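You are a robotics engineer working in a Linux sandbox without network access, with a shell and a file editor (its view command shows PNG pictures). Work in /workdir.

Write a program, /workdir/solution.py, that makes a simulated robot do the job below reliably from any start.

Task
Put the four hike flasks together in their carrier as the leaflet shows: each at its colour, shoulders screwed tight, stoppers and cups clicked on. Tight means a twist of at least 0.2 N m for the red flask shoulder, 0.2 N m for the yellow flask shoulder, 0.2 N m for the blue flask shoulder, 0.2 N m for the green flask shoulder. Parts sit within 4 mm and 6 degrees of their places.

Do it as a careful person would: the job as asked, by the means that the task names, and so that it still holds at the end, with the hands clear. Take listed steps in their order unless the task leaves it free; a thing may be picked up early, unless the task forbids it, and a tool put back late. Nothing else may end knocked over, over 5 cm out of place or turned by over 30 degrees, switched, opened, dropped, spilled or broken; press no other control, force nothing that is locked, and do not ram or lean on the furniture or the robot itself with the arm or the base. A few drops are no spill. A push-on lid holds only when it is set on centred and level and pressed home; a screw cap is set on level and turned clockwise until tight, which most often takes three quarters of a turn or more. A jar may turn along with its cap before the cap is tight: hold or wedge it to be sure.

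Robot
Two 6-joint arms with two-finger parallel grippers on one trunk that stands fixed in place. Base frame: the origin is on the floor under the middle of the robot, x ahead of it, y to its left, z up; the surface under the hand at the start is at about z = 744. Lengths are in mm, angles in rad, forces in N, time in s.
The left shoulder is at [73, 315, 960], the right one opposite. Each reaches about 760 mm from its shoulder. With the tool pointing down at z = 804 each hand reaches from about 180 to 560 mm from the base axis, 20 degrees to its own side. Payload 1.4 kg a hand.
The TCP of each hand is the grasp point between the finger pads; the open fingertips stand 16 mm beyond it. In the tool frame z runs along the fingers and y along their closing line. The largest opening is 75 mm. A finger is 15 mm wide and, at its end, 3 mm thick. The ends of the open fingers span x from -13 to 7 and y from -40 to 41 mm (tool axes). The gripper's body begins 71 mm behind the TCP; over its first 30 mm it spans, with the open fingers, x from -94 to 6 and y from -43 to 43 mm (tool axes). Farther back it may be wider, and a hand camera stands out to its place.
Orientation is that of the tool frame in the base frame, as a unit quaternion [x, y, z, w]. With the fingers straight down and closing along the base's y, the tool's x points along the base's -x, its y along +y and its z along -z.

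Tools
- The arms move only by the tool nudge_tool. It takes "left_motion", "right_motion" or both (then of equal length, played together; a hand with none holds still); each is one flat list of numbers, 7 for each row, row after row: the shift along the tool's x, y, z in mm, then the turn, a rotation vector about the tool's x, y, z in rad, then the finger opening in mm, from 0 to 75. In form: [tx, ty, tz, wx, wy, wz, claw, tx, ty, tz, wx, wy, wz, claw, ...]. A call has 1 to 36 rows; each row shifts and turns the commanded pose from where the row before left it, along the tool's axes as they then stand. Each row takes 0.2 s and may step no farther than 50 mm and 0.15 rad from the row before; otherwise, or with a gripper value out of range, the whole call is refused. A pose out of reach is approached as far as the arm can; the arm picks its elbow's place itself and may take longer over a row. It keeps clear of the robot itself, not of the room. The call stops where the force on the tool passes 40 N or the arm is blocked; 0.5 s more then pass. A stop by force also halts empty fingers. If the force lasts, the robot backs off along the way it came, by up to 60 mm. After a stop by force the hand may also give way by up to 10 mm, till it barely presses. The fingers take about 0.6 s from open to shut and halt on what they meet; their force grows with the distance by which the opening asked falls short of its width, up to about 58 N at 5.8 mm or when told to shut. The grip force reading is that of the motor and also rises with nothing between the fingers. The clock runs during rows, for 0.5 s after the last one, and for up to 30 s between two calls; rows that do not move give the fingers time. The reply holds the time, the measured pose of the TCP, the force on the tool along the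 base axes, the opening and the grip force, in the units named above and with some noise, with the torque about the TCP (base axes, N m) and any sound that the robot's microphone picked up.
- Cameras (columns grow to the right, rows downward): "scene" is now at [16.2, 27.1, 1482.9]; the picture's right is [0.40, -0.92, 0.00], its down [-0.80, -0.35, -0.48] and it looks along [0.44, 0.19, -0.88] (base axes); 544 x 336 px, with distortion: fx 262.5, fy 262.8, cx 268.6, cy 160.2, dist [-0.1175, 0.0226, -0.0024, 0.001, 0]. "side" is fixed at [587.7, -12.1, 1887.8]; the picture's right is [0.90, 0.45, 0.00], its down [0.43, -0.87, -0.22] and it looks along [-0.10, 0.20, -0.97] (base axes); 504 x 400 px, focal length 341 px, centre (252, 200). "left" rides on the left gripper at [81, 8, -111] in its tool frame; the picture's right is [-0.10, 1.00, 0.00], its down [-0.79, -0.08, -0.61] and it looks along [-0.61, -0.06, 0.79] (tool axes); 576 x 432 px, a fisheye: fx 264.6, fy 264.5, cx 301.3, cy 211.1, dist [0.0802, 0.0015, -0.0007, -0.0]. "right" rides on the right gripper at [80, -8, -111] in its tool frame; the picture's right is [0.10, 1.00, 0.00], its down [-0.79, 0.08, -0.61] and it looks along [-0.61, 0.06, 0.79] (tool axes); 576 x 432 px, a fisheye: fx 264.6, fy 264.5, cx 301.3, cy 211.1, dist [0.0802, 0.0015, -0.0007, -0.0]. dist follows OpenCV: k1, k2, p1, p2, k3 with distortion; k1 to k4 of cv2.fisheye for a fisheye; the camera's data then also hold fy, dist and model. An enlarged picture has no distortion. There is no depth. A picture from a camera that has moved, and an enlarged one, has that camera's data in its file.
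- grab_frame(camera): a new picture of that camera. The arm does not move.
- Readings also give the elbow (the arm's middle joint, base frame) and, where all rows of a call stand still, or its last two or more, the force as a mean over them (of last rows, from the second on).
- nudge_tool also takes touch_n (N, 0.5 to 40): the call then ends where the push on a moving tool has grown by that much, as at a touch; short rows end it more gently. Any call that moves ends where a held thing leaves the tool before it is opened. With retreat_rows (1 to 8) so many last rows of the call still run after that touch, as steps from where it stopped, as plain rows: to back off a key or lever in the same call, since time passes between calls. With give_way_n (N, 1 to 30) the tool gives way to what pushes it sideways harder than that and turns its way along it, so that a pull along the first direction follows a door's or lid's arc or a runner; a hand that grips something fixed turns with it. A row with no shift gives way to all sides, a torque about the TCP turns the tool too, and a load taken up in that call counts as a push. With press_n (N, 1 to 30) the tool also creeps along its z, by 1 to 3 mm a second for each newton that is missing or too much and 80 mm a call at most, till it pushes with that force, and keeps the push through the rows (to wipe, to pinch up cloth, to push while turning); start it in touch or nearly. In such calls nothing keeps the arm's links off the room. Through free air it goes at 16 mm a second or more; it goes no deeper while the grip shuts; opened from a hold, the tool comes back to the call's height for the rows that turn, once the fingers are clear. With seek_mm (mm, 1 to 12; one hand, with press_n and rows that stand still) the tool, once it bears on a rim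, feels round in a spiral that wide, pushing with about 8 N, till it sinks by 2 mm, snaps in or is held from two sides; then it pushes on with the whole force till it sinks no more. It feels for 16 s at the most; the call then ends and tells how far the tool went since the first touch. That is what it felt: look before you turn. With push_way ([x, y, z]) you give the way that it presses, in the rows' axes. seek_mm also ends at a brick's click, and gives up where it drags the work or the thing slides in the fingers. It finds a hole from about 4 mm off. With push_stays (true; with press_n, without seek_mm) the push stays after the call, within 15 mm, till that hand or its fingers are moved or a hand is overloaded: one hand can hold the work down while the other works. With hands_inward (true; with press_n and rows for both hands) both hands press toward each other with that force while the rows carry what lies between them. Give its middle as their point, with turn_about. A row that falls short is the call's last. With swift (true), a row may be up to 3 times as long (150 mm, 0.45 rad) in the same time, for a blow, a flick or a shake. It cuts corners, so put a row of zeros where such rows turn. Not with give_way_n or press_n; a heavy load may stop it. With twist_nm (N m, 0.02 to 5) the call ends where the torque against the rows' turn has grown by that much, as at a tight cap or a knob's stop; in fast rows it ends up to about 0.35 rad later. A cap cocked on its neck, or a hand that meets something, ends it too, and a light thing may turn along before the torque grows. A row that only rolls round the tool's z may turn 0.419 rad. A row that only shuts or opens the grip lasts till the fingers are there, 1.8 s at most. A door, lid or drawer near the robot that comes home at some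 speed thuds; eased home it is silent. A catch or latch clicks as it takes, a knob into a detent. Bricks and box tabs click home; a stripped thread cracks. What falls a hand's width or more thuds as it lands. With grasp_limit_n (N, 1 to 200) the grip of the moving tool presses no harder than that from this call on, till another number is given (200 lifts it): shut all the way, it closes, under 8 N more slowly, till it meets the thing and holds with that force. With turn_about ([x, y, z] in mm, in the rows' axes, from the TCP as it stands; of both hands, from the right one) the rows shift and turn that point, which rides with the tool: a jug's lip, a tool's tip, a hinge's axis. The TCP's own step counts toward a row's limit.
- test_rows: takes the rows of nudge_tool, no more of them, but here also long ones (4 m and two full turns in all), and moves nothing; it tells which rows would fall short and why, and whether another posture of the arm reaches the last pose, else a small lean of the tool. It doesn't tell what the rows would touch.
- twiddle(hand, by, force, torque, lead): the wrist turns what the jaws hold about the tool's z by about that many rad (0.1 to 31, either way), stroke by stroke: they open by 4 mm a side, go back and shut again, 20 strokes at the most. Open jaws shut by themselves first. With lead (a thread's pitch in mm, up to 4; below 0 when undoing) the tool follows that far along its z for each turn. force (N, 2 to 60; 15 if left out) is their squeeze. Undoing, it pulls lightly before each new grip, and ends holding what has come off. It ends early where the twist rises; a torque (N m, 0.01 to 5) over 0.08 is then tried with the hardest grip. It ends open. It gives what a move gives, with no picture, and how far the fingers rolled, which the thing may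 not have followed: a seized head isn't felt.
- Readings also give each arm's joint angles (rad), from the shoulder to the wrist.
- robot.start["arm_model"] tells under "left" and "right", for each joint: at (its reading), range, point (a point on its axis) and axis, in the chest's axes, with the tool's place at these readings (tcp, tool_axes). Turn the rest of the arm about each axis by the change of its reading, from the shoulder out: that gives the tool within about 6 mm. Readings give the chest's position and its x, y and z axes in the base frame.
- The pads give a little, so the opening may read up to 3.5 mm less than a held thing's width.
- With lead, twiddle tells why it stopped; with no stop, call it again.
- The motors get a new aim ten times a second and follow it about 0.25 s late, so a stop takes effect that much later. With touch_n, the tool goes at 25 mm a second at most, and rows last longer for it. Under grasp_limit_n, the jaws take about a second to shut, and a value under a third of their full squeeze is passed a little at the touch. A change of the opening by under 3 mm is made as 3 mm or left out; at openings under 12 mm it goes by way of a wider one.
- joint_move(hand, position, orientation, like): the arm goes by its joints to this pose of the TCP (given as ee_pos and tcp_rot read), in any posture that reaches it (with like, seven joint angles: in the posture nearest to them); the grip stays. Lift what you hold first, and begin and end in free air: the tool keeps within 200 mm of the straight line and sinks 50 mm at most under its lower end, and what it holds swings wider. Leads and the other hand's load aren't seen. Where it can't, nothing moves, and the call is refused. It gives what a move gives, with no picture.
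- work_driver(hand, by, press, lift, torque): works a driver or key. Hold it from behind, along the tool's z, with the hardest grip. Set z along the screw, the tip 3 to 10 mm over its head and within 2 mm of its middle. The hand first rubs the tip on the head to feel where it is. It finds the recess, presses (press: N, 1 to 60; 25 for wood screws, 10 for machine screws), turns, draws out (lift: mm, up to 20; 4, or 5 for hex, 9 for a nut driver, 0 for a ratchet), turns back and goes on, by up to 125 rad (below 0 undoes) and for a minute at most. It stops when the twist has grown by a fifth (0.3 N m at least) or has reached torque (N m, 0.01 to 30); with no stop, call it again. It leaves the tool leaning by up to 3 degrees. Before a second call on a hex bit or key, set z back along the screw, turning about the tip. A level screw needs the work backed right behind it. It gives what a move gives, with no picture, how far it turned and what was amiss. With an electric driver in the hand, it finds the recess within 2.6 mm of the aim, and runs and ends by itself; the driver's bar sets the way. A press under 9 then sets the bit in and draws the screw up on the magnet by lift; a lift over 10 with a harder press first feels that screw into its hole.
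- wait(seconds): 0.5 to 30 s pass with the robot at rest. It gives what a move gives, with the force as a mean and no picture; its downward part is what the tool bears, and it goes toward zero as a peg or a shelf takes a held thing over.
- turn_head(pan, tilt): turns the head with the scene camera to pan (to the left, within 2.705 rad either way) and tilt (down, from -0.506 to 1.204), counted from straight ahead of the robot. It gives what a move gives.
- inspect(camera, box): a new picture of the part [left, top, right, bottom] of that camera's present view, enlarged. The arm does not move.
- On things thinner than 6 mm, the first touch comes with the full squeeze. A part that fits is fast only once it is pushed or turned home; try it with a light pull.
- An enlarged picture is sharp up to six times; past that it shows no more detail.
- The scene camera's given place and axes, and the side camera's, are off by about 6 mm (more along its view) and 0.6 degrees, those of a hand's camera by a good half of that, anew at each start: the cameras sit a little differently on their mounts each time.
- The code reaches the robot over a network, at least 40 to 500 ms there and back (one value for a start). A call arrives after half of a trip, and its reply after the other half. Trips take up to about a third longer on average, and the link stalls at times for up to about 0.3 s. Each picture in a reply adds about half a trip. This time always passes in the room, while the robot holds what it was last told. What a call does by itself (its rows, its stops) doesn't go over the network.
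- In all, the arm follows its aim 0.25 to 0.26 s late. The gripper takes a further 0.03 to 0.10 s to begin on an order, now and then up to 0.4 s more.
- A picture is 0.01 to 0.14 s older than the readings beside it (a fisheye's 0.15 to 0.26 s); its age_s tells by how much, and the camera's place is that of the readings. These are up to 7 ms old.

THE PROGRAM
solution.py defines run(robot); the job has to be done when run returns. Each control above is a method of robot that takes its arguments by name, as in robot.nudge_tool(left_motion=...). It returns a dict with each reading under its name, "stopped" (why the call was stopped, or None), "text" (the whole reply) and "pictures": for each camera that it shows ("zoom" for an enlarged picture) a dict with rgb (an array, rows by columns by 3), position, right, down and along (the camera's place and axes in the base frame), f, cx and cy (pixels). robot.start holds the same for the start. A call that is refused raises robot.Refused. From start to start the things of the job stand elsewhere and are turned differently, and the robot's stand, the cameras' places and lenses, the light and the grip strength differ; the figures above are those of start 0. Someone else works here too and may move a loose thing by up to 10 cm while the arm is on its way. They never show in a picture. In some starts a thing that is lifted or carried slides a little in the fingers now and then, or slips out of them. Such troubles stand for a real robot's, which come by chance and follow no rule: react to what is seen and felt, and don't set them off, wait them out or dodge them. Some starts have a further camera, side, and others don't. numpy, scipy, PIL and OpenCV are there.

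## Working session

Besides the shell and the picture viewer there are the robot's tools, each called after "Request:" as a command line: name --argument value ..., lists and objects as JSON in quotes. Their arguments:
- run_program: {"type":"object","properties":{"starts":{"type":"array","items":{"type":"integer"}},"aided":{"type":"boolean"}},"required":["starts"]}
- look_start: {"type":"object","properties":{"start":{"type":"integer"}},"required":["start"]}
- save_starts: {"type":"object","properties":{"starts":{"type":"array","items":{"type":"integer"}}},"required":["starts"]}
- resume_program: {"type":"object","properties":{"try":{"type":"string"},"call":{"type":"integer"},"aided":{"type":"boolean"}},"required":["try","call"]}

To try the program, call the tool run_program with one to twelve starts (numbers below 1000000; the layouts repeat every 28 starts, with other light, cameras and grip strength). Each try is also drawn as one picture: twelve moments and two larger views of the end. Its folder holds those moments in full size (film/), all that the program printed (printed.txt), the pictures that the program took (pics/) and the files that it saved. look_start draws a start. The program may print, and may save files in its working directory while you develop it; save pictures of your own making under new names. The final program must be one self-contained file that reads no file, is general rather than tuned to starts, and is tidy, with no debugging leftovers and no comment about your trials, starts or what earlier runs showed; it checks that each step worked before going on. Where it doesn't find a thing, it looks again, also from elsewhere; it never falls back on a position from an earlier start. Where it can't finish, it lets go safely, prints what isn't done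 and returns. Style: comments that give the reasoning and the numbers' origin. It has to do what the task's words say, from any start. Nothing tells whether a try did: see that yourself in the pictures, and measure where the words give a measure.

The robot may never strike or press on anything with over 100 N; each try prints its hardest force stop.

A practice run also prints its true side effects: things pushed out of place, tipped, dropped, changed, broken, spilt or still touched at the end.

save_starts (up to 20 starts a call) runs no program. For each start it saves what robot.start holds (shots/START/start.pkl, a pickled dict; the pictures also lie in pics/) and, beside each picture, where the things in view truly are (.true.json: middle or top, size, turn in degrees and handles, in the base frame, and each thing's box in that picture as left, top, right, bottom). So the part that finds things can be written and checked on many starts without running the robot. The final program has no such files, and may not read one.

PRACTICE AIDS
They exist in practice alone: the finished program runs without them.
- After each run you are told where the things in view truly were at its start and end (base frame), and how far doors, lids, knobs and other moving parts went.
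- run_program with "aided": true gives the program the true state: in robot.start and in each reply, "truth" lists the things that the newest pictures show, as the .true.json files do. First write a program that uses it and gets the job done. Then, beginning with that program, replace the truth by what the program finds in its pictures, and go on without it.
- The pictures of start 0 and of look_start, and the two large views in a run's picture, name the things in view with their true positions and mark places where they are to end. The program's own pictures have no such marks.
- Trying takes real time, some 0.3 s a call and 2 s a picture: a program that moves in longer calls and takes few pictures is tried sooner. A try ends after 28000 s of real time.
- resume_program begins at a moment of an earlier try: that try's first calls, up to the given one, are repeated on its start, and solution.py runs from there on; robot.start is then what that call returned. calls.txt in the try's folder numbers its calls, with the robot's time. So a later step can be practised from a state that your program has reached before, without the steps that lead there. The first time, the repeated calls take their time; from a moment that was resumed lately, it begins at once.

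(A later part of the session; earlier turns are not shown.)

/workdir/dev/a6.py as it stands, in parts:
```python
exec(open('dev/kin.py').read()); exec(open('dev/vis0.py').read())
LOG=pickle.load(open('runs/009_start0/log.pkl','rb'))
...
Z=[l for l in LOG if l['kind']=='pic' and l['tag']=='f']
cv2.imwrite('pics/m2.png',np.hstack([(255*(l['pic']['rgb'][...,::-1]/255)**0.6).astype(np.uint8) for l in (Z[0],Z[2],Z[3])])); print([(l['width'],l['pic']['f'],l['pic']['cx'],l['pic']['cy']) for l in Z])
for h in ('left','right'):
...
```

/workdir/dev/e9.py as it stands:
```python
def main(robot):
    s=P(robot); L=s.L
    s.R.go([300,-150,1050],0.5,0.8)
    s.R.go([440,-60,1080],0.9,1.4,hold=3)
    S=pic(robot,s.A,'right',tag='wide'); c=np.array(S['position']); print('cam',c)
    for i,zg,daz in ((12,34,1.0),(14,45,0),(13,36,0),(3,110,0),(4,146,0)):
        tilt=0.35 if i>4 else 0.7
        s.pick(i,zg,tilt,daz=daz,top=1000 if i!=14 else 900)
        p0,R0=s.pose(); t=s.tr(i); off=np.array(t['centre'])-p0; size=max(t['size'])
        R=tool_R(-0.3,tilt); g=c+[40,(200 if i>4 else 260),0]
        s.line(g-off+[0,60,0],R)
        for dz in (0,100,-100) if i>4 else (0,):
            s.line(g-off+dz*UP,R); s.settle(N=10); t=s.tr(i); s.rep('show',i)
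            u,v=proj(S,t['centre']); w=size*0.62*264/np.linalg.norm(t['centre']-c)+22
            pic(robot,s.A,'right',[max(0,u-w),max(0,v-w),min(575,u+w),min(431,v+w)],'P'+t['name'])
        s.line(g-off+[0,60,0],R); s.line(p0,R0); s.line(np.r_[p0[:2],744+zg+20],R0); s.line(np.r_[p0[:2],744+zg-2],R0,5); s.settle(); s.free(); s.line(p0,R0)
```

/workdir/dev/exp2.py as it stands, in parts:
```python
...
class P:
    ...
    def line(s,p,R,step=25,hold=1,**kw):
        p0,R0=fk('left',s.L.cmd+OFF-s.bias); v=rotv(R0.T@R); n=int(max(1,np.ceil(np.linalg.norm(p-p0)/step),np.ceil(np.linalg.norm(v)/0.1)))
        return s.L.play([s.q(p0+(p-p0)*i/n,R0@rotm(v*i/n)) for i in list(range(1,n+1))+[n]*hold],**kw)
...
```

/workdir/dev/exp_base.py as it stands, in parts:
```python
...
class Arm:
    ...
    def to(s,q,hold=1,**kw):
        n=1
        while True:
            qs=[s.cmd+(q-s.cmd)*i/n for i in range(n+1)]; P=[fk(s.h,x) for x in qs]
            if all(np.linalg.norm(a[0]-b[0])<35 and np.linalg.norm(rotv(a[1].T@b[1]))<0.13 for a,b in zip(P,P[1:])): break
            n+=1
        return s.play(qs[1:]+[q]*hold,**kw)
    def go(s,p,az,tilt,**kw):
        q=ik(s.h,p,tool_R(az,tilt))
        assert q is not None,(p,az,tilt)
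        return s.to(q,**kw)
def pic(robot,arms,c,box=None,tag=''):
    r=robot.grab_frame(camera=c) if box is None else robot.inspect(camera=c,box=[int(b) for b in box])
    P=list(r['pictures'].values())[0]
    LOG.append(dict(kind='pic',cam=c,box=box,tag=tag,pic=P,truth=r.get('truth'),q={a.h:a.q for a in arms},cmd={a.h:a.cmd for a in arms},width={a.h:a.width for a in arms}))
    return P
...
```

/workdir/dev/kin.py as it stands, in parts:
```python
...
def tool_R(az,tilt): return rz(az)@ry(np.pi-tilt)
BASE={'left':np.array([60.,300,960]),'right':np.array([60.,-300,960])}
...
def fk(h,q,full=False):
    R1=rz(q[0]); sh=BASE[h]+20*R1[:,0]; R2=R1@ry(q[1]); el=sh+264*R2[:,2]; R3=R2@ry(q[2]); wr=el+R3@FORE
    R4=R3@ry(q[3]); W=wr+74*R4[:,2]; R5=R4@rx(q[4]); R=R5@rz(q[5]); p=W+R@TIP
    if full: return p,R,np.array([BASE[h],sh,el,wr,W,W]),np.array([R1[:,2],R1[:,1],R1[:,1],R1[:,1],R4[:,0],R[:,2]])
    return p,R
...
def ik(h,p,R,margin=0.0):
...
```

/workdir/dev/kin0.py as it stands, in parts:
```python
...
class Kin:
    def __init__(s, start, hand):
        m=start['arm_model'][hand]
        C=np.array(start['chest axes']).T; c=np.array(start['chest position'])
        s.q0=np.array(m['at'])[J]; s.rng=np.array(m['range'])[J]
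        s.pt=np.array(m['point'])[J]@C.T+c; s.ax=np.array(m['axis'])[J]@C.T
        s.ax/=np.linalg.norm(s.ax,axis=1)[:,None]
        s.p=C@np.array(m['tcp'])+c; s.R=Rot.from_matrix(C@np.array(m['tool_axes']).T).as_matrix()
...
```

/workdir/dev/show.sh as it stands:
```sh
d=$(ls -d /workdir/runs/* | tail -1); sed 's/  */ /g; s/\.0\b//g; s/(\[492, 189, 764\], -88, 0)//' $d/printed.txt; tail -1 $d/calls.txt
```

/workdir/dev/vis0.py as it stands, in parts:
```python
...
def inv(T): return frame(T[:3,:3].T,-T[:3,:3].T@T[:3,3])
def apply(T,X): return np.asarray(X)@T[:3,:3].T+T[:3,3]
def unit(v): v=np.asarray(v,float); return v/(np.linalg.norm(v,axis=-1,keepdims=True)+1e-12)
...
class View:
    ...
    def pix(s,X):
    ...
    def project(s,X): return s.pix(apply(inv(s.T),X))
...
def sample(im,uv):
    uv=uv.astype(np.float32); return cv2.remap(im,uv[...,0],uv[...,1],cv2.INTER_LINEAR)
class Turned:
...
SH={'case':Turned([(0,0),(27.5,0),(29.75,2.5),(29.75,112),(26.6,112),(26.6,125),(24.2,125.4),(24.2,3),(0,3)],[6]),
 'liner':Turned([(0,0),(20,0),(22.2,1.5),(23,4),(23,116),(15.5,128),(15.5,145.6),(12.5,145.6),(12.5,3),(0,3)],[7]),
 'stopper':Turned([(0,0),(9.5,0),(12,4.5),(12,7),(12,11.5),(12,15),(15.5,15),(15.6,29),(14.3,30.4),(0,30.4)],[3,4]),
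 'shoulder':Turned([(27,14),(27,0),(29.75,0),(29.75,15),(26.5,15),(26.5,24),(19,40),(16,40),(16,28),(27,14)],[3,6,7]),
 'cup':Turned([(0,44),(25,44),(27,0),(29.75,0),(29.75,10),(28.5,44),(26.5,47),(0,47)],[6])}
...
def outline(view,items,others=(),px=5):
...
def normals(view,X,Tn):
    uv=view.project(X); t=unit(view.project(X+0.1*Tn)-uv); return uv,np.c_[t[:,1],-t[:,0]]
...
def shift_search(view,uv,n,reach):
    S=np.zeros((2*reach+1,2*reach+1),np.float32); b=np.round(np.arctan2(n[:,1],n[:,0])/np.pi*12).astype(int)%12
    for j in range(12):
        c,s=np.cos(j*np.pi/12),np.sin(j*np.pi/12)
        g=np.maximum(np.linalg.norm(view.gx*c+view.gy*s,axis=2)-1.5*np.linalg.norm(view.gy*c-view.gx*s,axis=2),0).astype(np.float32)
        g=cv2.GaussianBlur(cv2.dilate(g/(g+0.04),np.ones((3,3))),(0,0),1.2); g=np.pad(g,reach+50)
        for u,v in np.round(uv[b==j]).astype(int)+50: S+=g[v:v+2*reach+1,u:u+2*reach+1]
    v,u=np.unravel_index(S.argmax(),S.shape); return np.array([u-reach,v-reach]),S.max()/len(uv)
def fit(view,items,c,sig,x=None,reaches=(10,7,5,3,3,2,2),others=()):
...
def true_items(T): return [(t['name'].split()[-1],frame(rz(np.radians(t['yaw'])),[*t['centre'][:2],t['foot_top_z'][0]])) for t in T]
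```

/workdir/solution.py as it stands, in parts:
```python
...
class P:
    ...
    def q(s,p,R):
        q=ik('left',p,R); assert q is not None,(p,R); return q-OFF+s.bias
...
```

```bash
cd /workdir && sed -i 's/\[440,-60,1080\]/[400,20,1015]/; s/(0,100,-100)/(0,70,-80)/; s/tilt=0.35 if i>4 else 0.7/tilt=0.45 if i>4 else 0.7/; s/(200 if i>4 else 260)/(190 if i>4 else 250)/; s/((12,34,1.0),(14,45,0),(13,36,0),(3,110,0),(4,146,0))/((14,45,0),(12,34,1.0),(13,36,0),(3,110,0),(4,146,0))/; s/top=1000 if i!=14 else 900/top=1000/' dev/e9.py && python - <<'EOF'
s=open('/workdir/dev/e9.py').read()
s=s.replace("""    s.R.go([300,-150,1050],0.5,0.8)
    s.R.go([400,20,1015],0.9,1.4,hold=3)
    S=pic(robot,s.A,'right',tag='wide'); c=np.array(S['position']); print('cam',c)
""","""    away=lambda: s.R.go([350,-450,1050],-0.5,0.8)
    away(); c=np.array([327,-79,964.])
""")
s=s.replace("""        s.line(g-off+[0,60,0],R)
""","""        s.line(g-off+[0,60,0],R); s.R.go([400,0,1015],0.9,1.4,hold=3); S=pic(robot,s.A,'right',tag='wide'); c=np.array(S['position'])
""")
s=s.replace("        s.line(g-off+[0,60,0],R); s.line(p0,R0)","        away(); s.line(g-off+[0,60,0],R); s.line(p0,R0)")
open('/workdir/dev/e9.py','w').write(s)
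EOF
cat dev/kin.py dev/exp_base.py dev/exp2.py dev/e9.py > solution.py
```

```text
(no output)
```

Request:
run_program --starts '[0]' --aided true

```text
start 0: the program ran to its end; ended at 354 s after 159 calls; force stops 0; side effects: none; picture: runs/017_start0/film.png
truly, at the start (base frame, mm): flask carrier middle [492.0, 189.0, 764.0], turned -88.0 degrees; red flask case middle [518.0, 518.0, 807.0], turned 1.0 degrees; flask liner middle [502.0, -258.0, 817.0], turned 17.0 degrees; yellow flask case middle [533.0, 414.0, 807.0], turned 107.0 degrees; flask liner middle [607.0, 141.0, 817.0], turned 63.0 degrees; blue flask case middle [328.0, 557.0, 807.0], turned -89.0 degrees; flask liner middle [491.0, -172.0, 817.0], turned -16.0 degrees; green flask case middle [625.0, 663.0, 807.0], turned 148.0 degrees; flask liner middle [509.0, -71.0, 817.0], turned -71.0 degrees; red flask shoulder middle [311.0, 469.0, 764.0], turned -5.0 degrees; flask stopper middle [426.0, 406.0, 759.0], turned 69.0 degrees; red flask cup middle [332.0, -217.0, 768.0], turned -93.0 degrees; yellow flask shoulder middle [275.0, 269.0, 764.0], turned 17.0 degrees; flask stopper middle [365.0, 265.0, 759.0], turned -75.0 degrees; yellow flask cup middle [307.0, -98.0, 768.0], turned 30.0 degrees; blue flask shoulder middle [236.0, 580.0, 764.0], turned -11.0 degrees
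truly, at the end (base frame, mm): flask carrier middle [492.0, 189.0, 764.0], turned -88.0 degrees; red flask case middle [518.0, 518.0, 807.0], turned 1.0 degrees; flask liner middle [502.0, -258.0, 817.0], turned 17.0 degrees; yellow flask case middle [531.0, 413.0, 807.0], turned 107.0 degrees; flask liner middle [603.0, 138.0, 817.0], turned 59.0 degrees; blue flask case middle [328.0, 557.0, 807.0], turned -89.0 degrees; flask liner middle [491.0, -172.0, 817.0], turned -16.0 degrees; green flask case middle [625.0, 663.0, 807.0], turned 148.0 degrees; flask liner middle [509.0, -71.0, 817.0], turned -71.0 degrees; red flask shoulder middle [311.0, 469.0, 764.0], turned -5.0 degrees; flask stopper middle [426.0, 406.0, 759.0], turned 69.0 degrees; red flask cup middle [332.0, -217.0, 768.0], turned -93.0 degrees; yellow flask shoulder middle [282.0, 266.0, 764.0], turned 15.0 degrees; flask stopper middle [367.0, 266.0, 759.0], turned -75.0 degrees; yellow flask cup middle [309.0, -101.0, 768.0], turned 29.0 degrees; blue flask shoulder middle [236.0, 580.0, 764.0], turned -11.0 degrees
0, 1028.0], -50.0, 1)
show p [374.4  92.8 894.6] e [-1  5 -3 -2  2 -2] F [ 0.8  0.2 -0.6] T [0.   0.02 0.06] w 50.7 56.5 ([370.0, 92.0, 879.0], -50.0, 1)
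at p [365.7 264.3 779.5] e [ 4 -5  5 -2  5  5] F [ 0.1  1.1 -0.4] T [-0.03  0.02 -0.02] w 74.8 0.1 ([365.0, 265.0, 759.0], -75.0, 0)
shut p [365.8 264.3 779.5] e [ 4 -5  5 -2  5  5] F [-0.8  1.3  0.2] T [-0.03  0.06 -0.01] w 30.3 58.1 ([365.0, 265.0, 760.0], -75.0, 0)
lift p [361.  265.2 814. ] e [  2 -13 -12  11   4   6] F [-1.  -0.1 -3.9] T [ 0.   -0.09 -0.03] w 30.3 57.3 ([360.0, 265.0, 794.0], -75.0, 1)
up p [364.5 265.9 993.5] e [ -2  -4 -20  17   3   4] F [-0.6 -0.8 -4. ] T [ 0.02 -0.06  0.05] w 30.3 57.6 ([362.0, 265.0, 975.0], -75.0, 0)
show p [370.6  93.2 981.1] e [ 2  5 -2 -5  2 -1] F [ 0.3 -1.1  0.1] T [0.01 0.   0.01] w 30.3 58.1 ([367.0, 91.0, 960.0], -86.0, 0)
show p [ 369.9   93.9 1050.5] e [  2  10 -11   0   3   1] F [-1.3  0.9 -0.5] T [ 0.01  0.04 -0.03] w 30.3 57.6 ([365.0, 92.0, 1030.0], -86.0, 0)
show p [370.1  94.1 900.2] e [ 2  4 -3 -8  4  1] F [-0.4 -0.6 -0.8] T [-0.02  0.    0.03] w 30.3 58.0 ([366.0, 93.0, 879.0], -86.0, 1)
at p [532.9 414.2 854.8] e [ 1  4 -6  7  5  2] F [-4.  -1.2  0.3] T [ 0.01 -0.03  0.03] w 75.1 0.1 ([533.0, 414.0, 807.0], 107.0, 0)
shut p [533.  414.1 854.8] e [ 2  4 -5  7  6  2] F [-3.2 -1.3 -0.2] T [ 0.01 -0.06  0.03] w 59.2 58.7 ([533.0, 414.0, 807.0], 107.0, 0)
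lift p [527.9 412.6 875.5] e [  2 -30 -17  11   5   3] F [-0.7 -0.6 -5. ] T [ 0.01 -0.09  0.  ] w 59.2 58.5 ([525.0, 412.0, 827.0], 107.0, 2)
up p [532.4 413.6 982.1] e [  2 -23 -25  19   4   4] F [-1.8 -0.8 -3.9] T [ 0.05 -0.11  0.03] w 59.2 57.7 ([530.0, 413.0, 934.0], 107.0, 2)
show p [ 372.6  152.3 1004.3] e [ -5   3 -15  -1  -5  -7] F [ 0.2  1.4 -1.7] T [ 0.02 -0.03 -0.02] w 59.2 57.9 ([370.0, 153.0, 959.0], 76.0, 1)
at p [609.1 140.6 897.9] e [ 0  9  9 -4  0 -1] F [-2.2  0.2  0. ] T [0.   0.   0.02] w 75.1 0.1 ([607.0, 141.0, 817.0], 63.0, 0)
shut p [609.1 140.6 897.9] e [ 0  9  9 -4  0 -1] F [-1.1  0.6 -0.7] T [-0.02 -0.07 -0.01] w 29.9 57.2 ([606.0, 139.0, 818.0], 60.0, 0)
lift p [604.3 142.3 914.4] e [  0 -16 -23  14   2  -1] F [-4.1  1.3 -5. ] T [-0.01 -0.08 -0.04] w 29.9 57.6 ([597.0, 142.0, 834.0], 60.0, 2)
up p [607.1 140.9 998.2] e [  1  15 -37  30   2  -2] F [-8.7  2.9 -4.5] T [-0.04 -0.12  0.  ] w 29.9 57.8 ([602.0, 140.0, 918.0], 60.0, 0)
show p [ 377.5  148.5 1040.6] e [ -1  -3  -1 -11  -3  -4] F [-1.3  0.7 -3.4] T [-0.02  0.   -0.06] w 29.9 57.6 ([372.0, 148.0, 965.0], 59.0, 1)
```

```bash
cd /workdir && sh dev/show.sh | grep show | cut -c1-200; python - <<'EOF'
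import pickle,cv2,numpy as np
L=pickle.load(open('runs/017_start0/log.pkl','rb'))
P=[l for l in L if l['kind']=='pic' and l['tag'].startswith('P')]
ims=[cv2.resize(l['pic']['rgb'][::-1,::-1,::-1],(400,400)) for l in P]
while len(ims)%4: ims.append(0*ims[0])
cv2.imwrite('pics/m.png',np.vstack([np.hstack(ims[i:i+4]) for i in range(0,len(ims),4)]))
EOF
```

```text
show p [367.8 115.8 982.5] e [ 0 2 -10 2 -2 -4] F [ 1.1 -0.1 0.7] T [0. 0.02 0. ] w 57.5 57.5 ([369, 113, 969], 70, 1)
show p [ 367.7 113.8 1052.6] e [ 4 1 -9 2 -2 0] F [-2.4 0.9 -2.8] T [-0.04 0.04 -0.04] w 57.5 57.5 ([368, 111, 1039], 70, 1)
show p [365.6 115.6 901.3] e [ 4 2 -15 3 1 2] F [-1.3 0.2 -1.2] T [ 0.02 -0.03 0.03] w 57.5 57.6 ([366, 113, 887], 70, 1)
show p [375. 92.2 975.4] e [-2 6 -2 2 0 -3] F [-0.8 0.3 0.2] T [ 0.02 0.03 -0.01] w 51 57.1 ([370, 91, 960], -50, 1)
show p [ 375.3 93.1 1043.8] e [ -4 8 -11 9 -1 -5] F [ 2.2 -0.6 2.2] T [-0.01 0.02 -0.01] w 51 56.8 ([370, 91, 1028], -50, 1)
show p [374.4 92.8 894.6] e [-1 5 -3 -2 2 -2] F [ 0.8 0.2 -0.6] T [0. 0.02 0.06] w 50.7 56.5 ([370, 92, 879], -50, 1)
show p [370.6 93.2 981.1] e [ 2 5 -2 -5 2 -1] F [ 0.3 -1.1 0.1] T [0.01 0. 0.01] w 30.3 58.1 ([367, 91, 960], -86, 0)
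show p [ 369.9 93.9 1050.5] e [ 2 10 -11 0 3 1] F [-1.3 0.9 -0.5] T [ 0.01 0.04 -0.03] w 30.3 57.6 ([365, 92, 1030], -86, 0)
show p [370.1 94.1 900.2] e [ 2 4 -3 -8 4 1] F [-0.4 -0.6 -0.8] T [-0.02 0. 0.03] w 30.3 58 ([366, 93, 879], -86, 1)
show p [ 372.6 152.3 1004.3] e [ -5 3 -15 -1 -5 -7] F [ 0.2 1.4 -1.7] T [ 0.02 -0.03 -0.02] w 59.2 57.9 ([370, 153, 959], 76, 1)
show p [ 377.5 148.5 1040.6] e [ -1 -3 -1 -11 -3 -4] F [-1.3 0.7 -3.4] T [-0.02 0. -0.06] w 29.9 57.6 ([372, 148, 965], 59, 1)
```

View /workdir/pics/m.png

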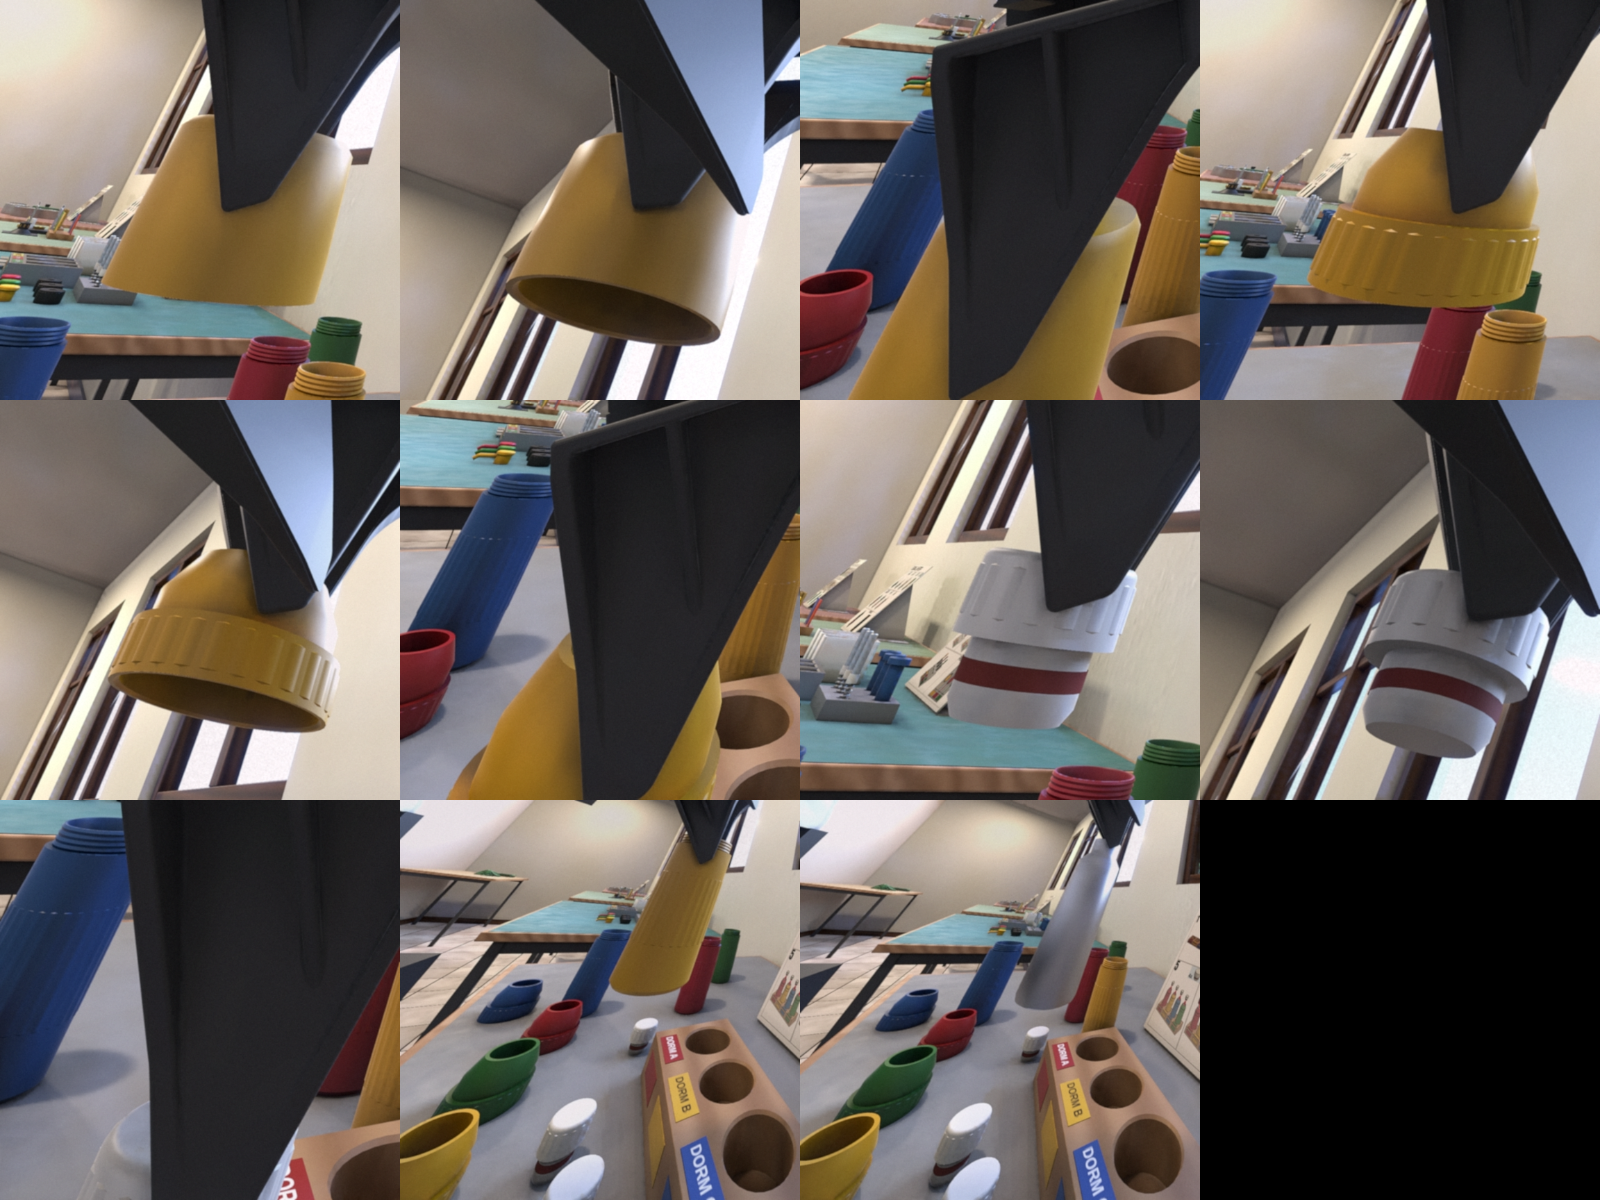

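```bash
cd /workdir && python - <<'EOF'
exec(open('dev/kin.py').read()); exec(open('dev/vis0.py').read())
L=pickle.load(open('runs/017_start0/log.pkl','rb'))
P=[l for l in L if l['kind']=='pic' and l['tag'].startswith('P')]
SH['cup']=Turned([(0,44),(25,44),(27,0),(29.75,0),(28.3,44.5),(26.5,47),(0,47)],[2,3])
SH['shoulder']=Turned([(27,14),(27,0),(29.75,0),(29.75,16),(26.5,16),(26.5,25),(19,40),(16,40),(16,28),(27,14)],[3,6,7])
ims=[]
for j,i,k in ((0,14,'cup'),(3,12,'shoulder'),(6,13,'stopper')):
    l=P[j]; v=View(l['pic']); it=true_items(l['truth'])[i]; c=v.T[:3,3]
    X,Tn,K,I=outline(v,[it]); uv,n=normals(v,X,Tn); d,sc=shift_search(v,uv,n,130)
    m=it[1][:3,3]+[0,0,15]; u=v.project(m)+d; r1=v.T[:3,:3]@unit([(u[0]-v.P['cx'])/v.f,(u[1]-v.P['cy'])/v.f,1]); 
    T=it[1].copy(); T[:3,3]+=c+r1*np.linalg.norm(m-c)-m
    F=fit(v,[(k,T)],T[:3,3]+[0,0,15],[10,10,10,.1,.1,.1],reaches=(30,20,14,10,7,5,4,4)); T=F['M']@T; print(k,F['score'],F['x'])
    e=apply(inv(T),c); print(e); s=unit(np.cross(e,[0,0,1])); sc=9 if j<6 else 16
    xs=(np.arange(620)-310)/sc; zs=(520-np.arange(560))/sc; rho=np.hypot(*e[:2])
    xx=xs/np.sqrt(1-(xs/rho)**2)
    G=xx[None,:,None]*s+zs[:,None,None]*np.array([0,0,1]); G=e+(G-e)*(1-(xs/rho)**2)[None,:,None]*[1,1,0]+(G-e)*[0,0,1]
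    im=sample(v.rgb,v.project(apply(T,G)))[...,::-1].copy()
    for z in range(0,55,5): cv2.line(im,(0,520-z*sc),(620,520-z*sc),(255,255,0),1) if z%10==0 else None; cv2.putText(im,str(z),(300,520-z*sc),0,.4,(255,255,255))
    pr=SH[k].prof
    for sg in (-1,1):
        for r,z in pr: cv2.circle(im,(int(round(310+sg*r*sc)),int(round(520-z*sc))),2,(0,0,255),-1)
    ims.append(im)
cv2.imwrite('pics/m.png',np.hstack(ims))
EOF
```

```text
cup 0.627906976744186 [-0.36  0.16  1.51 -0.04  0.06  0.  ]
[-214.84  -32.01   17.69]
shoulder 0.28879310344827586 [-0.48  1.07  3.09  0.02  0.05 -0.  ]
[ 113.18 -156.44   34.89]
stopper 0.3201581027667984 [-0.56 -3.43  1.66  0.02  0.06  0.  ]
[183.49 -52.53  30.71]
```

View /workdir/pics/m.png

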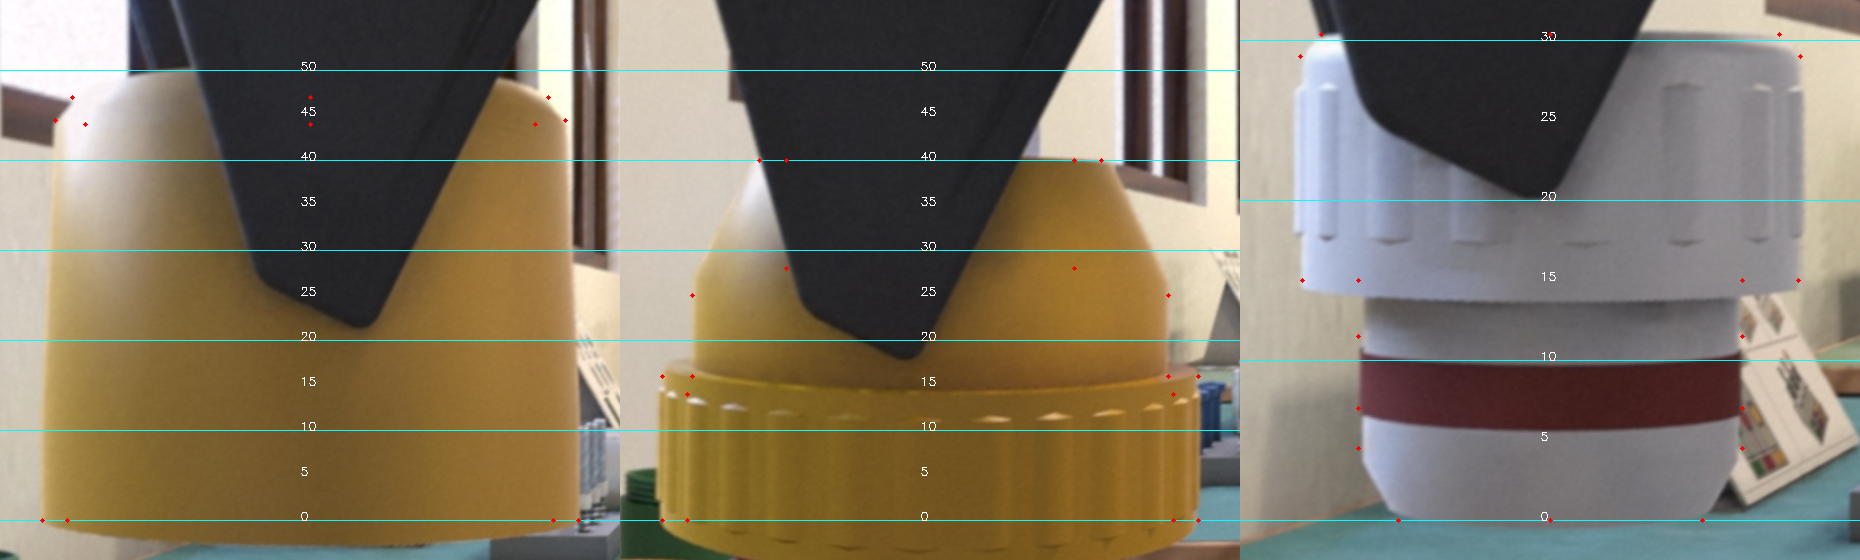

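```bash
cd /workdir && python - <<'EOF'
exec(open('dev/kin.py').read()); exec(open('dev/vis0.py').read())
ims=[];fi=[]
for s in range(14):
    S=pickle.load(open(f'shots/{s}/start.pkl','rb')); v=View(S['pictures']['scene'])
    xs=np.arange(1100,0,-4.);ys=np.arange(1000,-700,-4.)
    G=np.stack(np.broadcast_arrays(xs[:,None],ys[None],741.),-1)
    im=sample(v.rgb,v.project(G))[...,::-1].copy()
    for x in range(200,1100,200): cv2.line(im,(0,(1100-x)//4),(8,(1100-x)//4),(0,255,255))
    cv2.putText(im,str(s),(5,20),0,.6,(0,255,255),2); ims.append(im)
    print(s,S['left_ee_pos'],S['right_ee_pos'],S['head pan, tilt'],np.round(S['left_tcp_rot'],2),S['chest position'],S['chest axes'][0],S['left_width'])
    for h in ('left','right'):
        v=View(S['pictures'][h]); u,w=np.meshgrid(np.linspace(-.45,.45,240),np.linspace(-.2,.15,93)); fi.append(sample(v.rgb,v.pix(np.stack([u,w,1+0*u],-1)))[...,::-1])
ims+=[0*ims[0]]*2
cv2.imwrite('pics/m.png',np.vstack([np.hstack(ims[i:i+4]) for i in range(0,16,4)]))
cv2.imwrite('pics/m2.png',np.vstack([np.hstack(fi[o:o+14:2]) for o in (0,14,1,15)]))
EOF
```

```text
0 [198.7, 522.7, 969.2] [271.3, -23.4, 972.3] [0.412, 1.07] [-0.  1.  0. -0.] [-0.2, 0.0, 959.9] [1.0, -0.0002, 0.0] 75.1
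1 [240.6, 489.8, 999.4] [266.2, -65.6, 958.8] [0.337, 0.846] [-0.    1.    0.01 -0.  ] [-0.1, 0.1, 960.0] [1.0, -0.0003, 0.0] 75.1
2 [289.2, 268.6, 973.1] [266.9, -50.9, 974.4] [0.106, 1.002] [ 0.  1. -0.  0.] [0.1, 0.1, 960.2] [1.0, -0.0003, 0.0] 75.0
3 [339.9, 303.1, 967.4] [265.0, -56.7, 967.1] [0.106, 1.047] [0.01 1.   0.   0.  ] [-0.1, -0.1, 960.0] [1.0, 0.0002, 0.0] 75.0
4 [303.6, 250.2, 972.4] [265.0, -55.6, 972.7] [0.333, 1.049] [ 0.  1. -0.  0.] [-0.1, -0.0, 959.9] [1.0, -0.0001, 0.0] 75.1
5 [314.2, 346.6, 1015.3] [270.3, 7.1, 968.1] [0.356, 0.955] [0.01 1.   0.   0.  ] [-0.1, 0.0, 959.8] [1.0, 0.0, 0.0] 75.0
6 [309.2, 286.4, 1027.0] [298.5, -397.4, 989.3] [0.398, 1.052] [ 0.    1.   -0.01  0.  ] [0.1, 0.2, 960.0] [1.0, 0.0001, 0.0] 75.0
7 [324.1, 284.9, 961.9] [270.3, -14.0, 963.9] [0.312, 1.031] [0. 1. 0. 0.] [0.1, -0.1, 960.1] [1.0, 0.0, 0.0] 74.9
8 [284.2, 178.4, 1020.5] [263.6, -76.0, 973.4] [0.288, 1.054] [0. 1. 0. 0.] [0.0, -0.1, 960.1] [1.0, 0.0, 0.0] 75.0
9 [288.6, 270.3, 974.0] [302.9, -388.3, 972.7] [0.545, 0.96] [0. 1. 0. 0.] [0.1, 0.1, 959.9] [1.0, 0.0, 0.0] 74.9
10 [228.1, 499.9, 961.6] [287.2, -419.7, 963.9] [0.138, 1.037] [-0.    1.   -0.   -0.01] [-0.1, 0.1, 959.9] [1.0, 0.0003, 0.0] 75.0
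11 [233.3, 499.5, 965.6] [263.4, -70.6, 992.8] [0.232, 1.019] [-0.  1.  0. -0.] [-0.2, -0.0, 959.9] [1.0, 0.0, 0.0] 75.0
12 [336.3, 205.4, 970.1] [315.5, -103.6, 970.5] [0.15, 0.997] [ 0.  1. -0.  0.] [-0.0, 0.0, 960.0] [1.0, 0.0, 0.0] 75.0
13 [303.8, 308.5, 962.8] [301.5, -388.5, 959.8] [0.241, 1.002] [0.   1.   0.01 0.  ] [0.1, 0.1, 960.0] [1.0, -0.0004, 0.0] 75.0
```

View /workdir/pics/m.png

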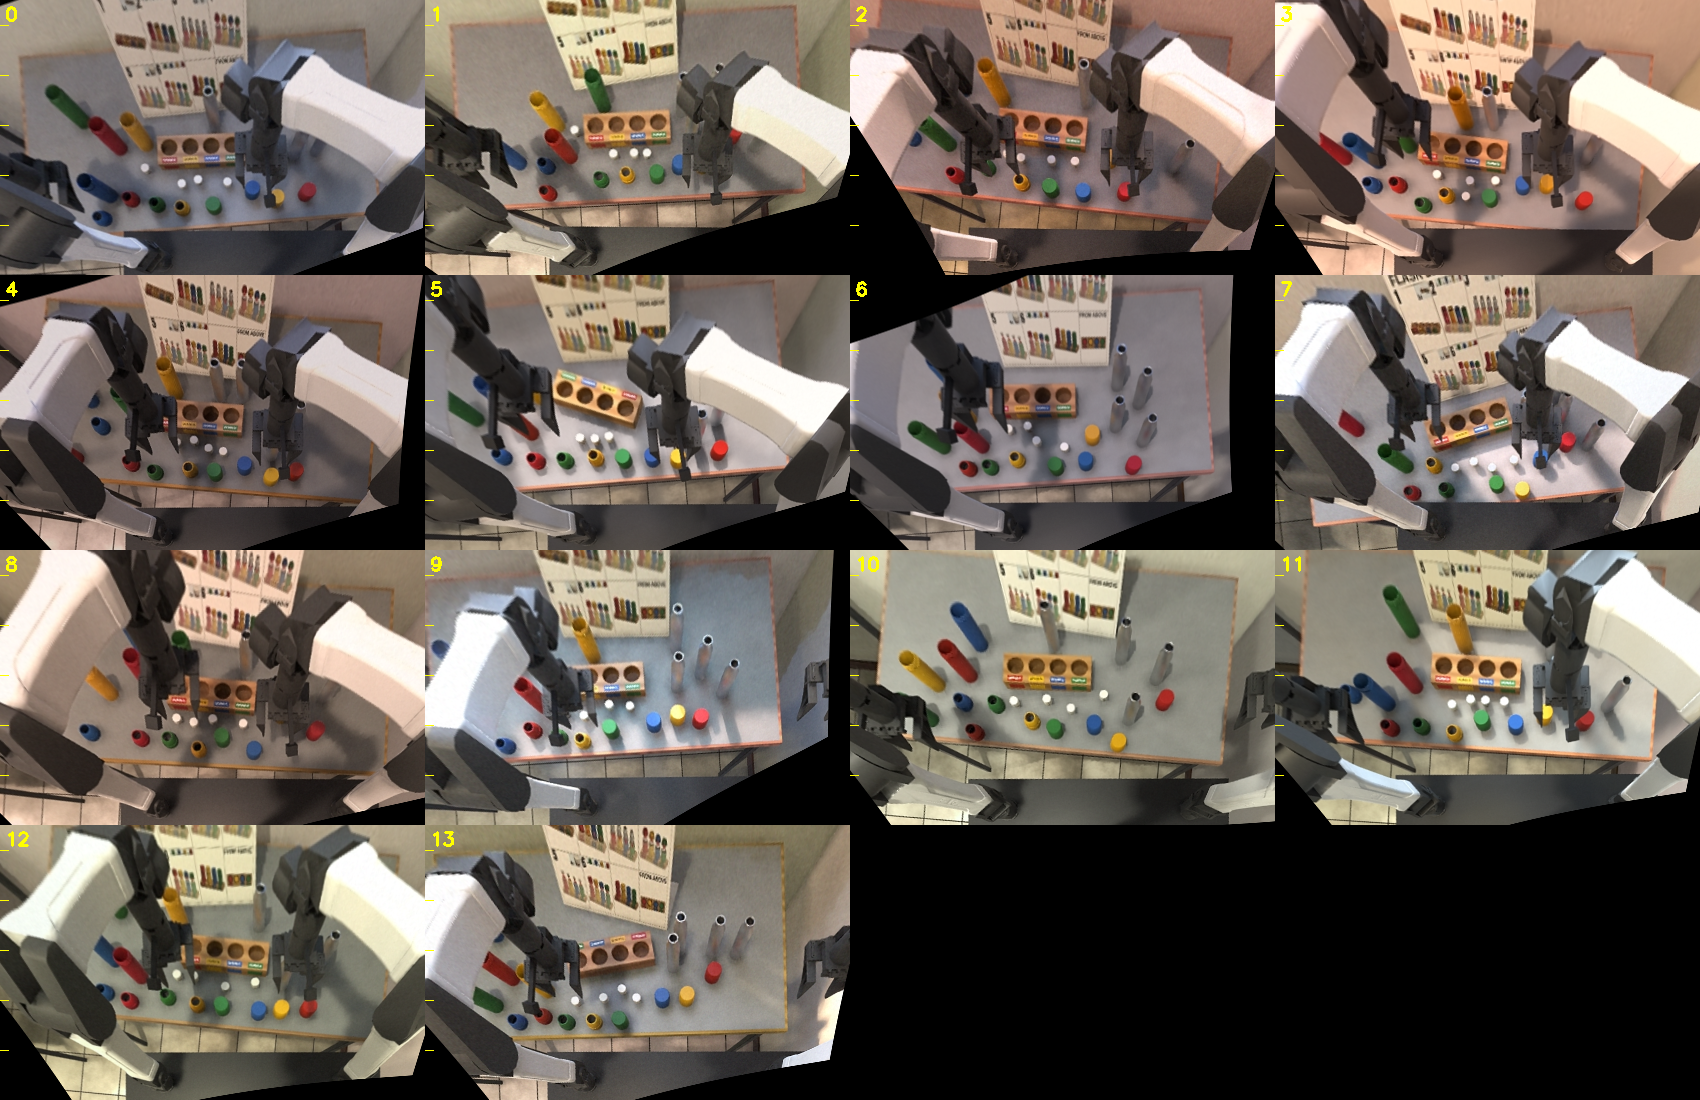

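View /workdir/pics/m2.png

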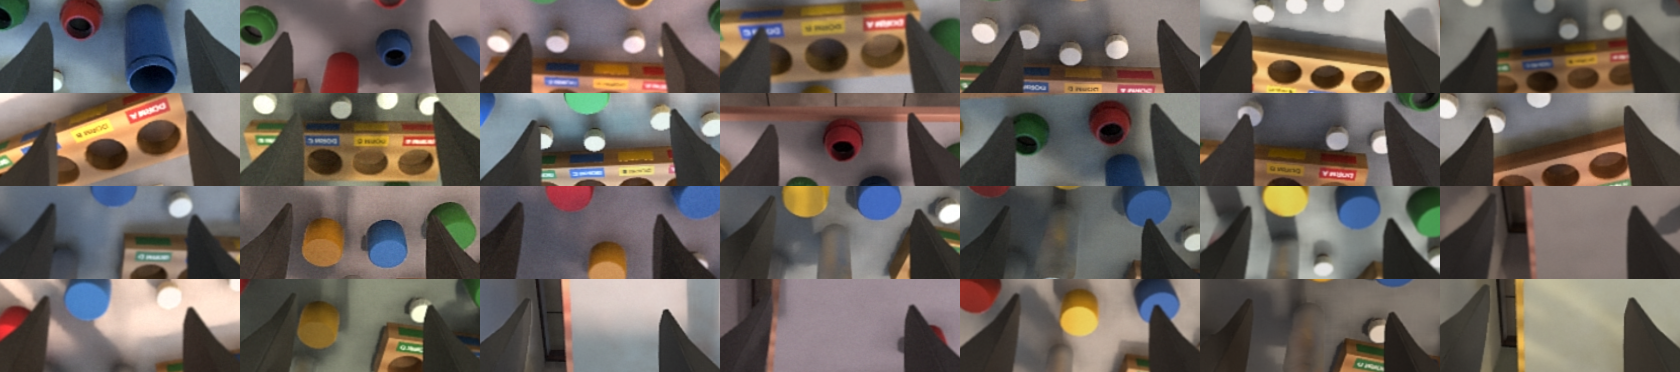

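```bash
cd /workdir && cat dev/e2.py; python - <<'EOF'
exec(open('dev/kin.py').read())
for f in ('004_start0','004_start3','004_start7','017_start0'):
    L=[l for l in pickle.load(open(f'runs/{f}/log.pkl','rb')) if l['kind']=='move']
    for h in ('left','right'):
        M=[l for l in L if l['h']==h]
        if len(M)<8: continue
        C=np.array([l['cmd'] for l in M]); Q=np.array([l['q'] for l in M]); E=(C-Q)[1:]*1e3; d=np.diff(C,axis=0); Q=Q[1:]
        print(f,h,len(M))
        for j in range(6):
            a,b=E[d[:,j]>0.06,j],E[d[:,j]<-0.06,j]
            if len(a) and len(b): print('  j%d  + %5.1f±%.1f  - %5.1f±%.1f   D %.1f  bias %.1f'%(j+1,a.mean(),a.std(),b.mean(),b.std(),(a.mean()-b.mean())/2,(a.mean()+b.mean())/2))
        if f=='004_start3':
            r=np.array([np.hypot(*(fk(h,q,True)[2][3]-BASE[h])[:2]) for q in Q]); k=abs(d[:,1])>0.06; o=np.argsort(r[k]); print(np.c_[r[k],E[k,1]][o].round().T)
EOF
```

```text
def main(robot):
    L,R=Arm(robot,'left'),Arm(robot,'right'); A=[L,R]
    T=robot.start['truth']; z0=T[0]['foot_top_z'][0]
    L.go([300,350,1020],0,0.7)
    rng=np.random.default_rng(1)
    D=np.array([6,16,-16,17,11,11])*1e-3
    def err(q):
        p,Rr=fk('left',q); return np.r_[L.p-p,np.degrees(rotv(L.R@Rr.T))]
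    for n in range(12):
        p=np.array([rng.uniform(400,560),rng.uniform(100,400),rng.uniform(980,1020)])
        q=ik('left',p,tool_R(np.arctan2(p[1]-300,p[0]-60),0.8),0.08)
        L.to(q,hold=1); print('--',n,err(q))
        if n%3==0:
            N=20
            L.play([q+D*(1.5-1.5*i/N)*(1 if i%2 else -1)*1.5 for i in range(N)]+[q,q]); print(' dither1',err(q),(q-L.q)*1e3//1)
        if n%3==1:
            N=24
            L.play([q+D*(1.7-1.4*i/N)*(1 if i//2%2 else -1) for i in range(N)]+[q,q]); print(' dither2',err(q),(q-L.q)*1e3//1)
        for k in range(8):
            e=q-L.q
            L.play([L.cmd+e]*2); print('   it',err(q),(q-L.q)*1e3//1,(L.cmd-L.q)*1e3//1)
004_start0 left 74
  j1  +   5.1±4.2  -  -4.8±2.8   D 4.9  bias 0.2
  j2  +  21.8±6.4  - -13.2±5.9   D 17.5  bias 4.3
  j3  +  10.0±4.1  - -24.8±8.7   D 17.4  bias -7.4
  j4  +  19.5±5.6  - -16.9±5.2   D 18.2  bias 1.3
  j5  +  11.0±2.5  -  -9.7±3.0   D 10.4  bias 0.7
  j6  +  10.2±3.2  - -10.6±3.7   D 10.4  bias -0.2
004_start3 left 74
  j1  +   4.0±2.5  -  -6.3±1.5   D 5.2  bias -1.2
  j2  +  18.5±3.0  - -17.4±4.3   D 18.0  bias 0.5
  j3  +  16.4±4.9  - -22.3±3.4   D 19.4  bias -2.9
  j4  +  14.0±4.1  - -19.3±4.0   D 16.6  bias -2.6
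  j5  +   9.7±3.2  - -11.9±2.9   D 10.8  bias -1.1
  j6  +  11.6±2.3  - -13.6±2.2   D 12.6  bias -1.0
[[129. 221. 241. 249. 253. 265. 274. 275. 284. 290. 293. 302. 313. 315. 316. 325. 333. 362.]
 [ -8. -16. -15. -19. -14. -22. -14.  14. -23.  20. -18. -16.  21. -22. -23.  16.  18.  23.]]
004_start7 left 74
  j1  +   4.2±4.2  -  -5.2±3.3   D 4.7  bias -0.5
  j2  +  18.3±3.3  - -20.2±3.5   D 19.2  bias -1.0
  j3  +  16.3±4.5  - -21.9±4.9   D 19.1  bias -2.8
  j4  +  14.3±4.0  - -16.5±4.7   D 15.4  bias -1.1
  j5  +  12.2±2.8  - -10.2±2.8   D 11.2  bias 1.0
  j6  +  13.3±2.8  - -10.9±3.3   D 12.1  bias 1.2
017_start0 left 112
  j1  +   3.7±5.5  -  -7.7±6.6   D 5.7  bias -2.0
  j2  +  16.3±6.9  - -15.3±8.9   D 15.8  bias 0.5
  j3  +   7.1±7.4  - -31.8±11.1   D 19.4  bias -12.3
  j4  +  27.4±8.2  - -16.6±9.9   D 22.0  bias 5.4
  j5  +  11.9±4.4  - -15.1±4.7   D 13.5  bias -1.6
  j6  +  12.1±5.0  - -11.2±10.5   D 11.7  bias 0.4
017_start0 right 11
  j1  +   2.3±6.8  -  -8.9±5.3   D 5.6  bias -3.3
  j2  +  11.5±2.3  - -11.9±4.5   D 11.7  bias -0.2
  j3  +  20.1±4.5  - -21.5±6.1   D 20.8  bias -0.7
  j4  +  20.6±6.0  - -26.1±6.6   D 23.3  bias -2.8
  j5  +  11.3±3.7  - -15.6±6.4   D 13.5  bias -2.1
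  j6  +   8.9±2.8  -  -9.5±1.9   D 9.2  bias -0.3
```

```bash
cd /workdir && cat > dev/e10.py <<'EOF'
TOUR={'left':[(330,400,990,-.5,.45),(360,250,970,0,.15),(330,60,1000,.3,.5),(420,300,1040,.1,.75),(250,560,990,.9,.1)],
'right':[(330,-150,990,.6,.5),(350,-20,970,.9,.2),(400,-50,1020,1.4,.6),(300,50,990,.1,.45)]}
PARK={'left':np.array([1.9,.15,1.45,1.0,0,0]),'right':np.array([-.6,0,1.6,1.2,0,0])}
def main(robot):
    L,R=Arm(robot,'left'),Arm(robot,'right'); A=[L,R]
    for a in A: a.to(np.r_[a.q[0],PARK[a.h][1:]],hold=0); a.to(PARK[a.h])
    robot.turn_head(pan=0.35,tilt=1.0)
    S=pic(robot,A,'scene',tag='wide'); h,w=S['rgb'].shape[:2]
    for j in range(3):
        for i in range(3): pic(robot,A,'scene',[max(0,i*w/3-2),max(0,j*h/3-2),min(w,(i+1)*w/3+2),min(h,(j+1)*h/3+2)],'tile')
    for a in (R,L):
        for x,y,z,az,t in TOUR[a.h]: a.go([x,y,z],az,t,hold=2); pic(robot,A,a.h,tag='cal')
        if a is R: a.to(PARK[a.h])
EOF
cat dev/kin.py dev/exp_base.py dev/e10.py > solution.py; python - <<'EOF'
exec(open('/workdir/solution.py').read())
for h in TOUR:
    print(fk(h,PARK[h])[0],[ik(h,t[:3],tool_R(*t[3:]),.05) for t in TOUR[h]])
EOF
```

```text
[ -66.82  671.21 1045.26] [array([ 0.45, -0.09,  1.88,  1.08,  0.36,  0.9 ]), array([-0.16,  0.15,  1.69,  1.16, -0.02, -0.15]), array([-0.83,  0.2 ,  1.52,  1.18, -0.45, -1.08]), array([-0.03, -0.16,  1.87,  0.69, -0.09, -0.09]), array([0.94, 0.27, 1.47, 1.31, 0.  , 0.04])]
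[ 312.29 -472.6  1035.67] [array([ 0.49, -0.15,  1.96,  0.84, -0.05, -0.09]), array([ 0.77,  0.5 ,  1.22,  1.22, -0.03, -0.13]), array([ 0.53,  0.32,  1.33,  1.07, -0.45, -0.77]), array([1.03, 0.44, 1.24, 1.18, 0.36, 0.88])]
```

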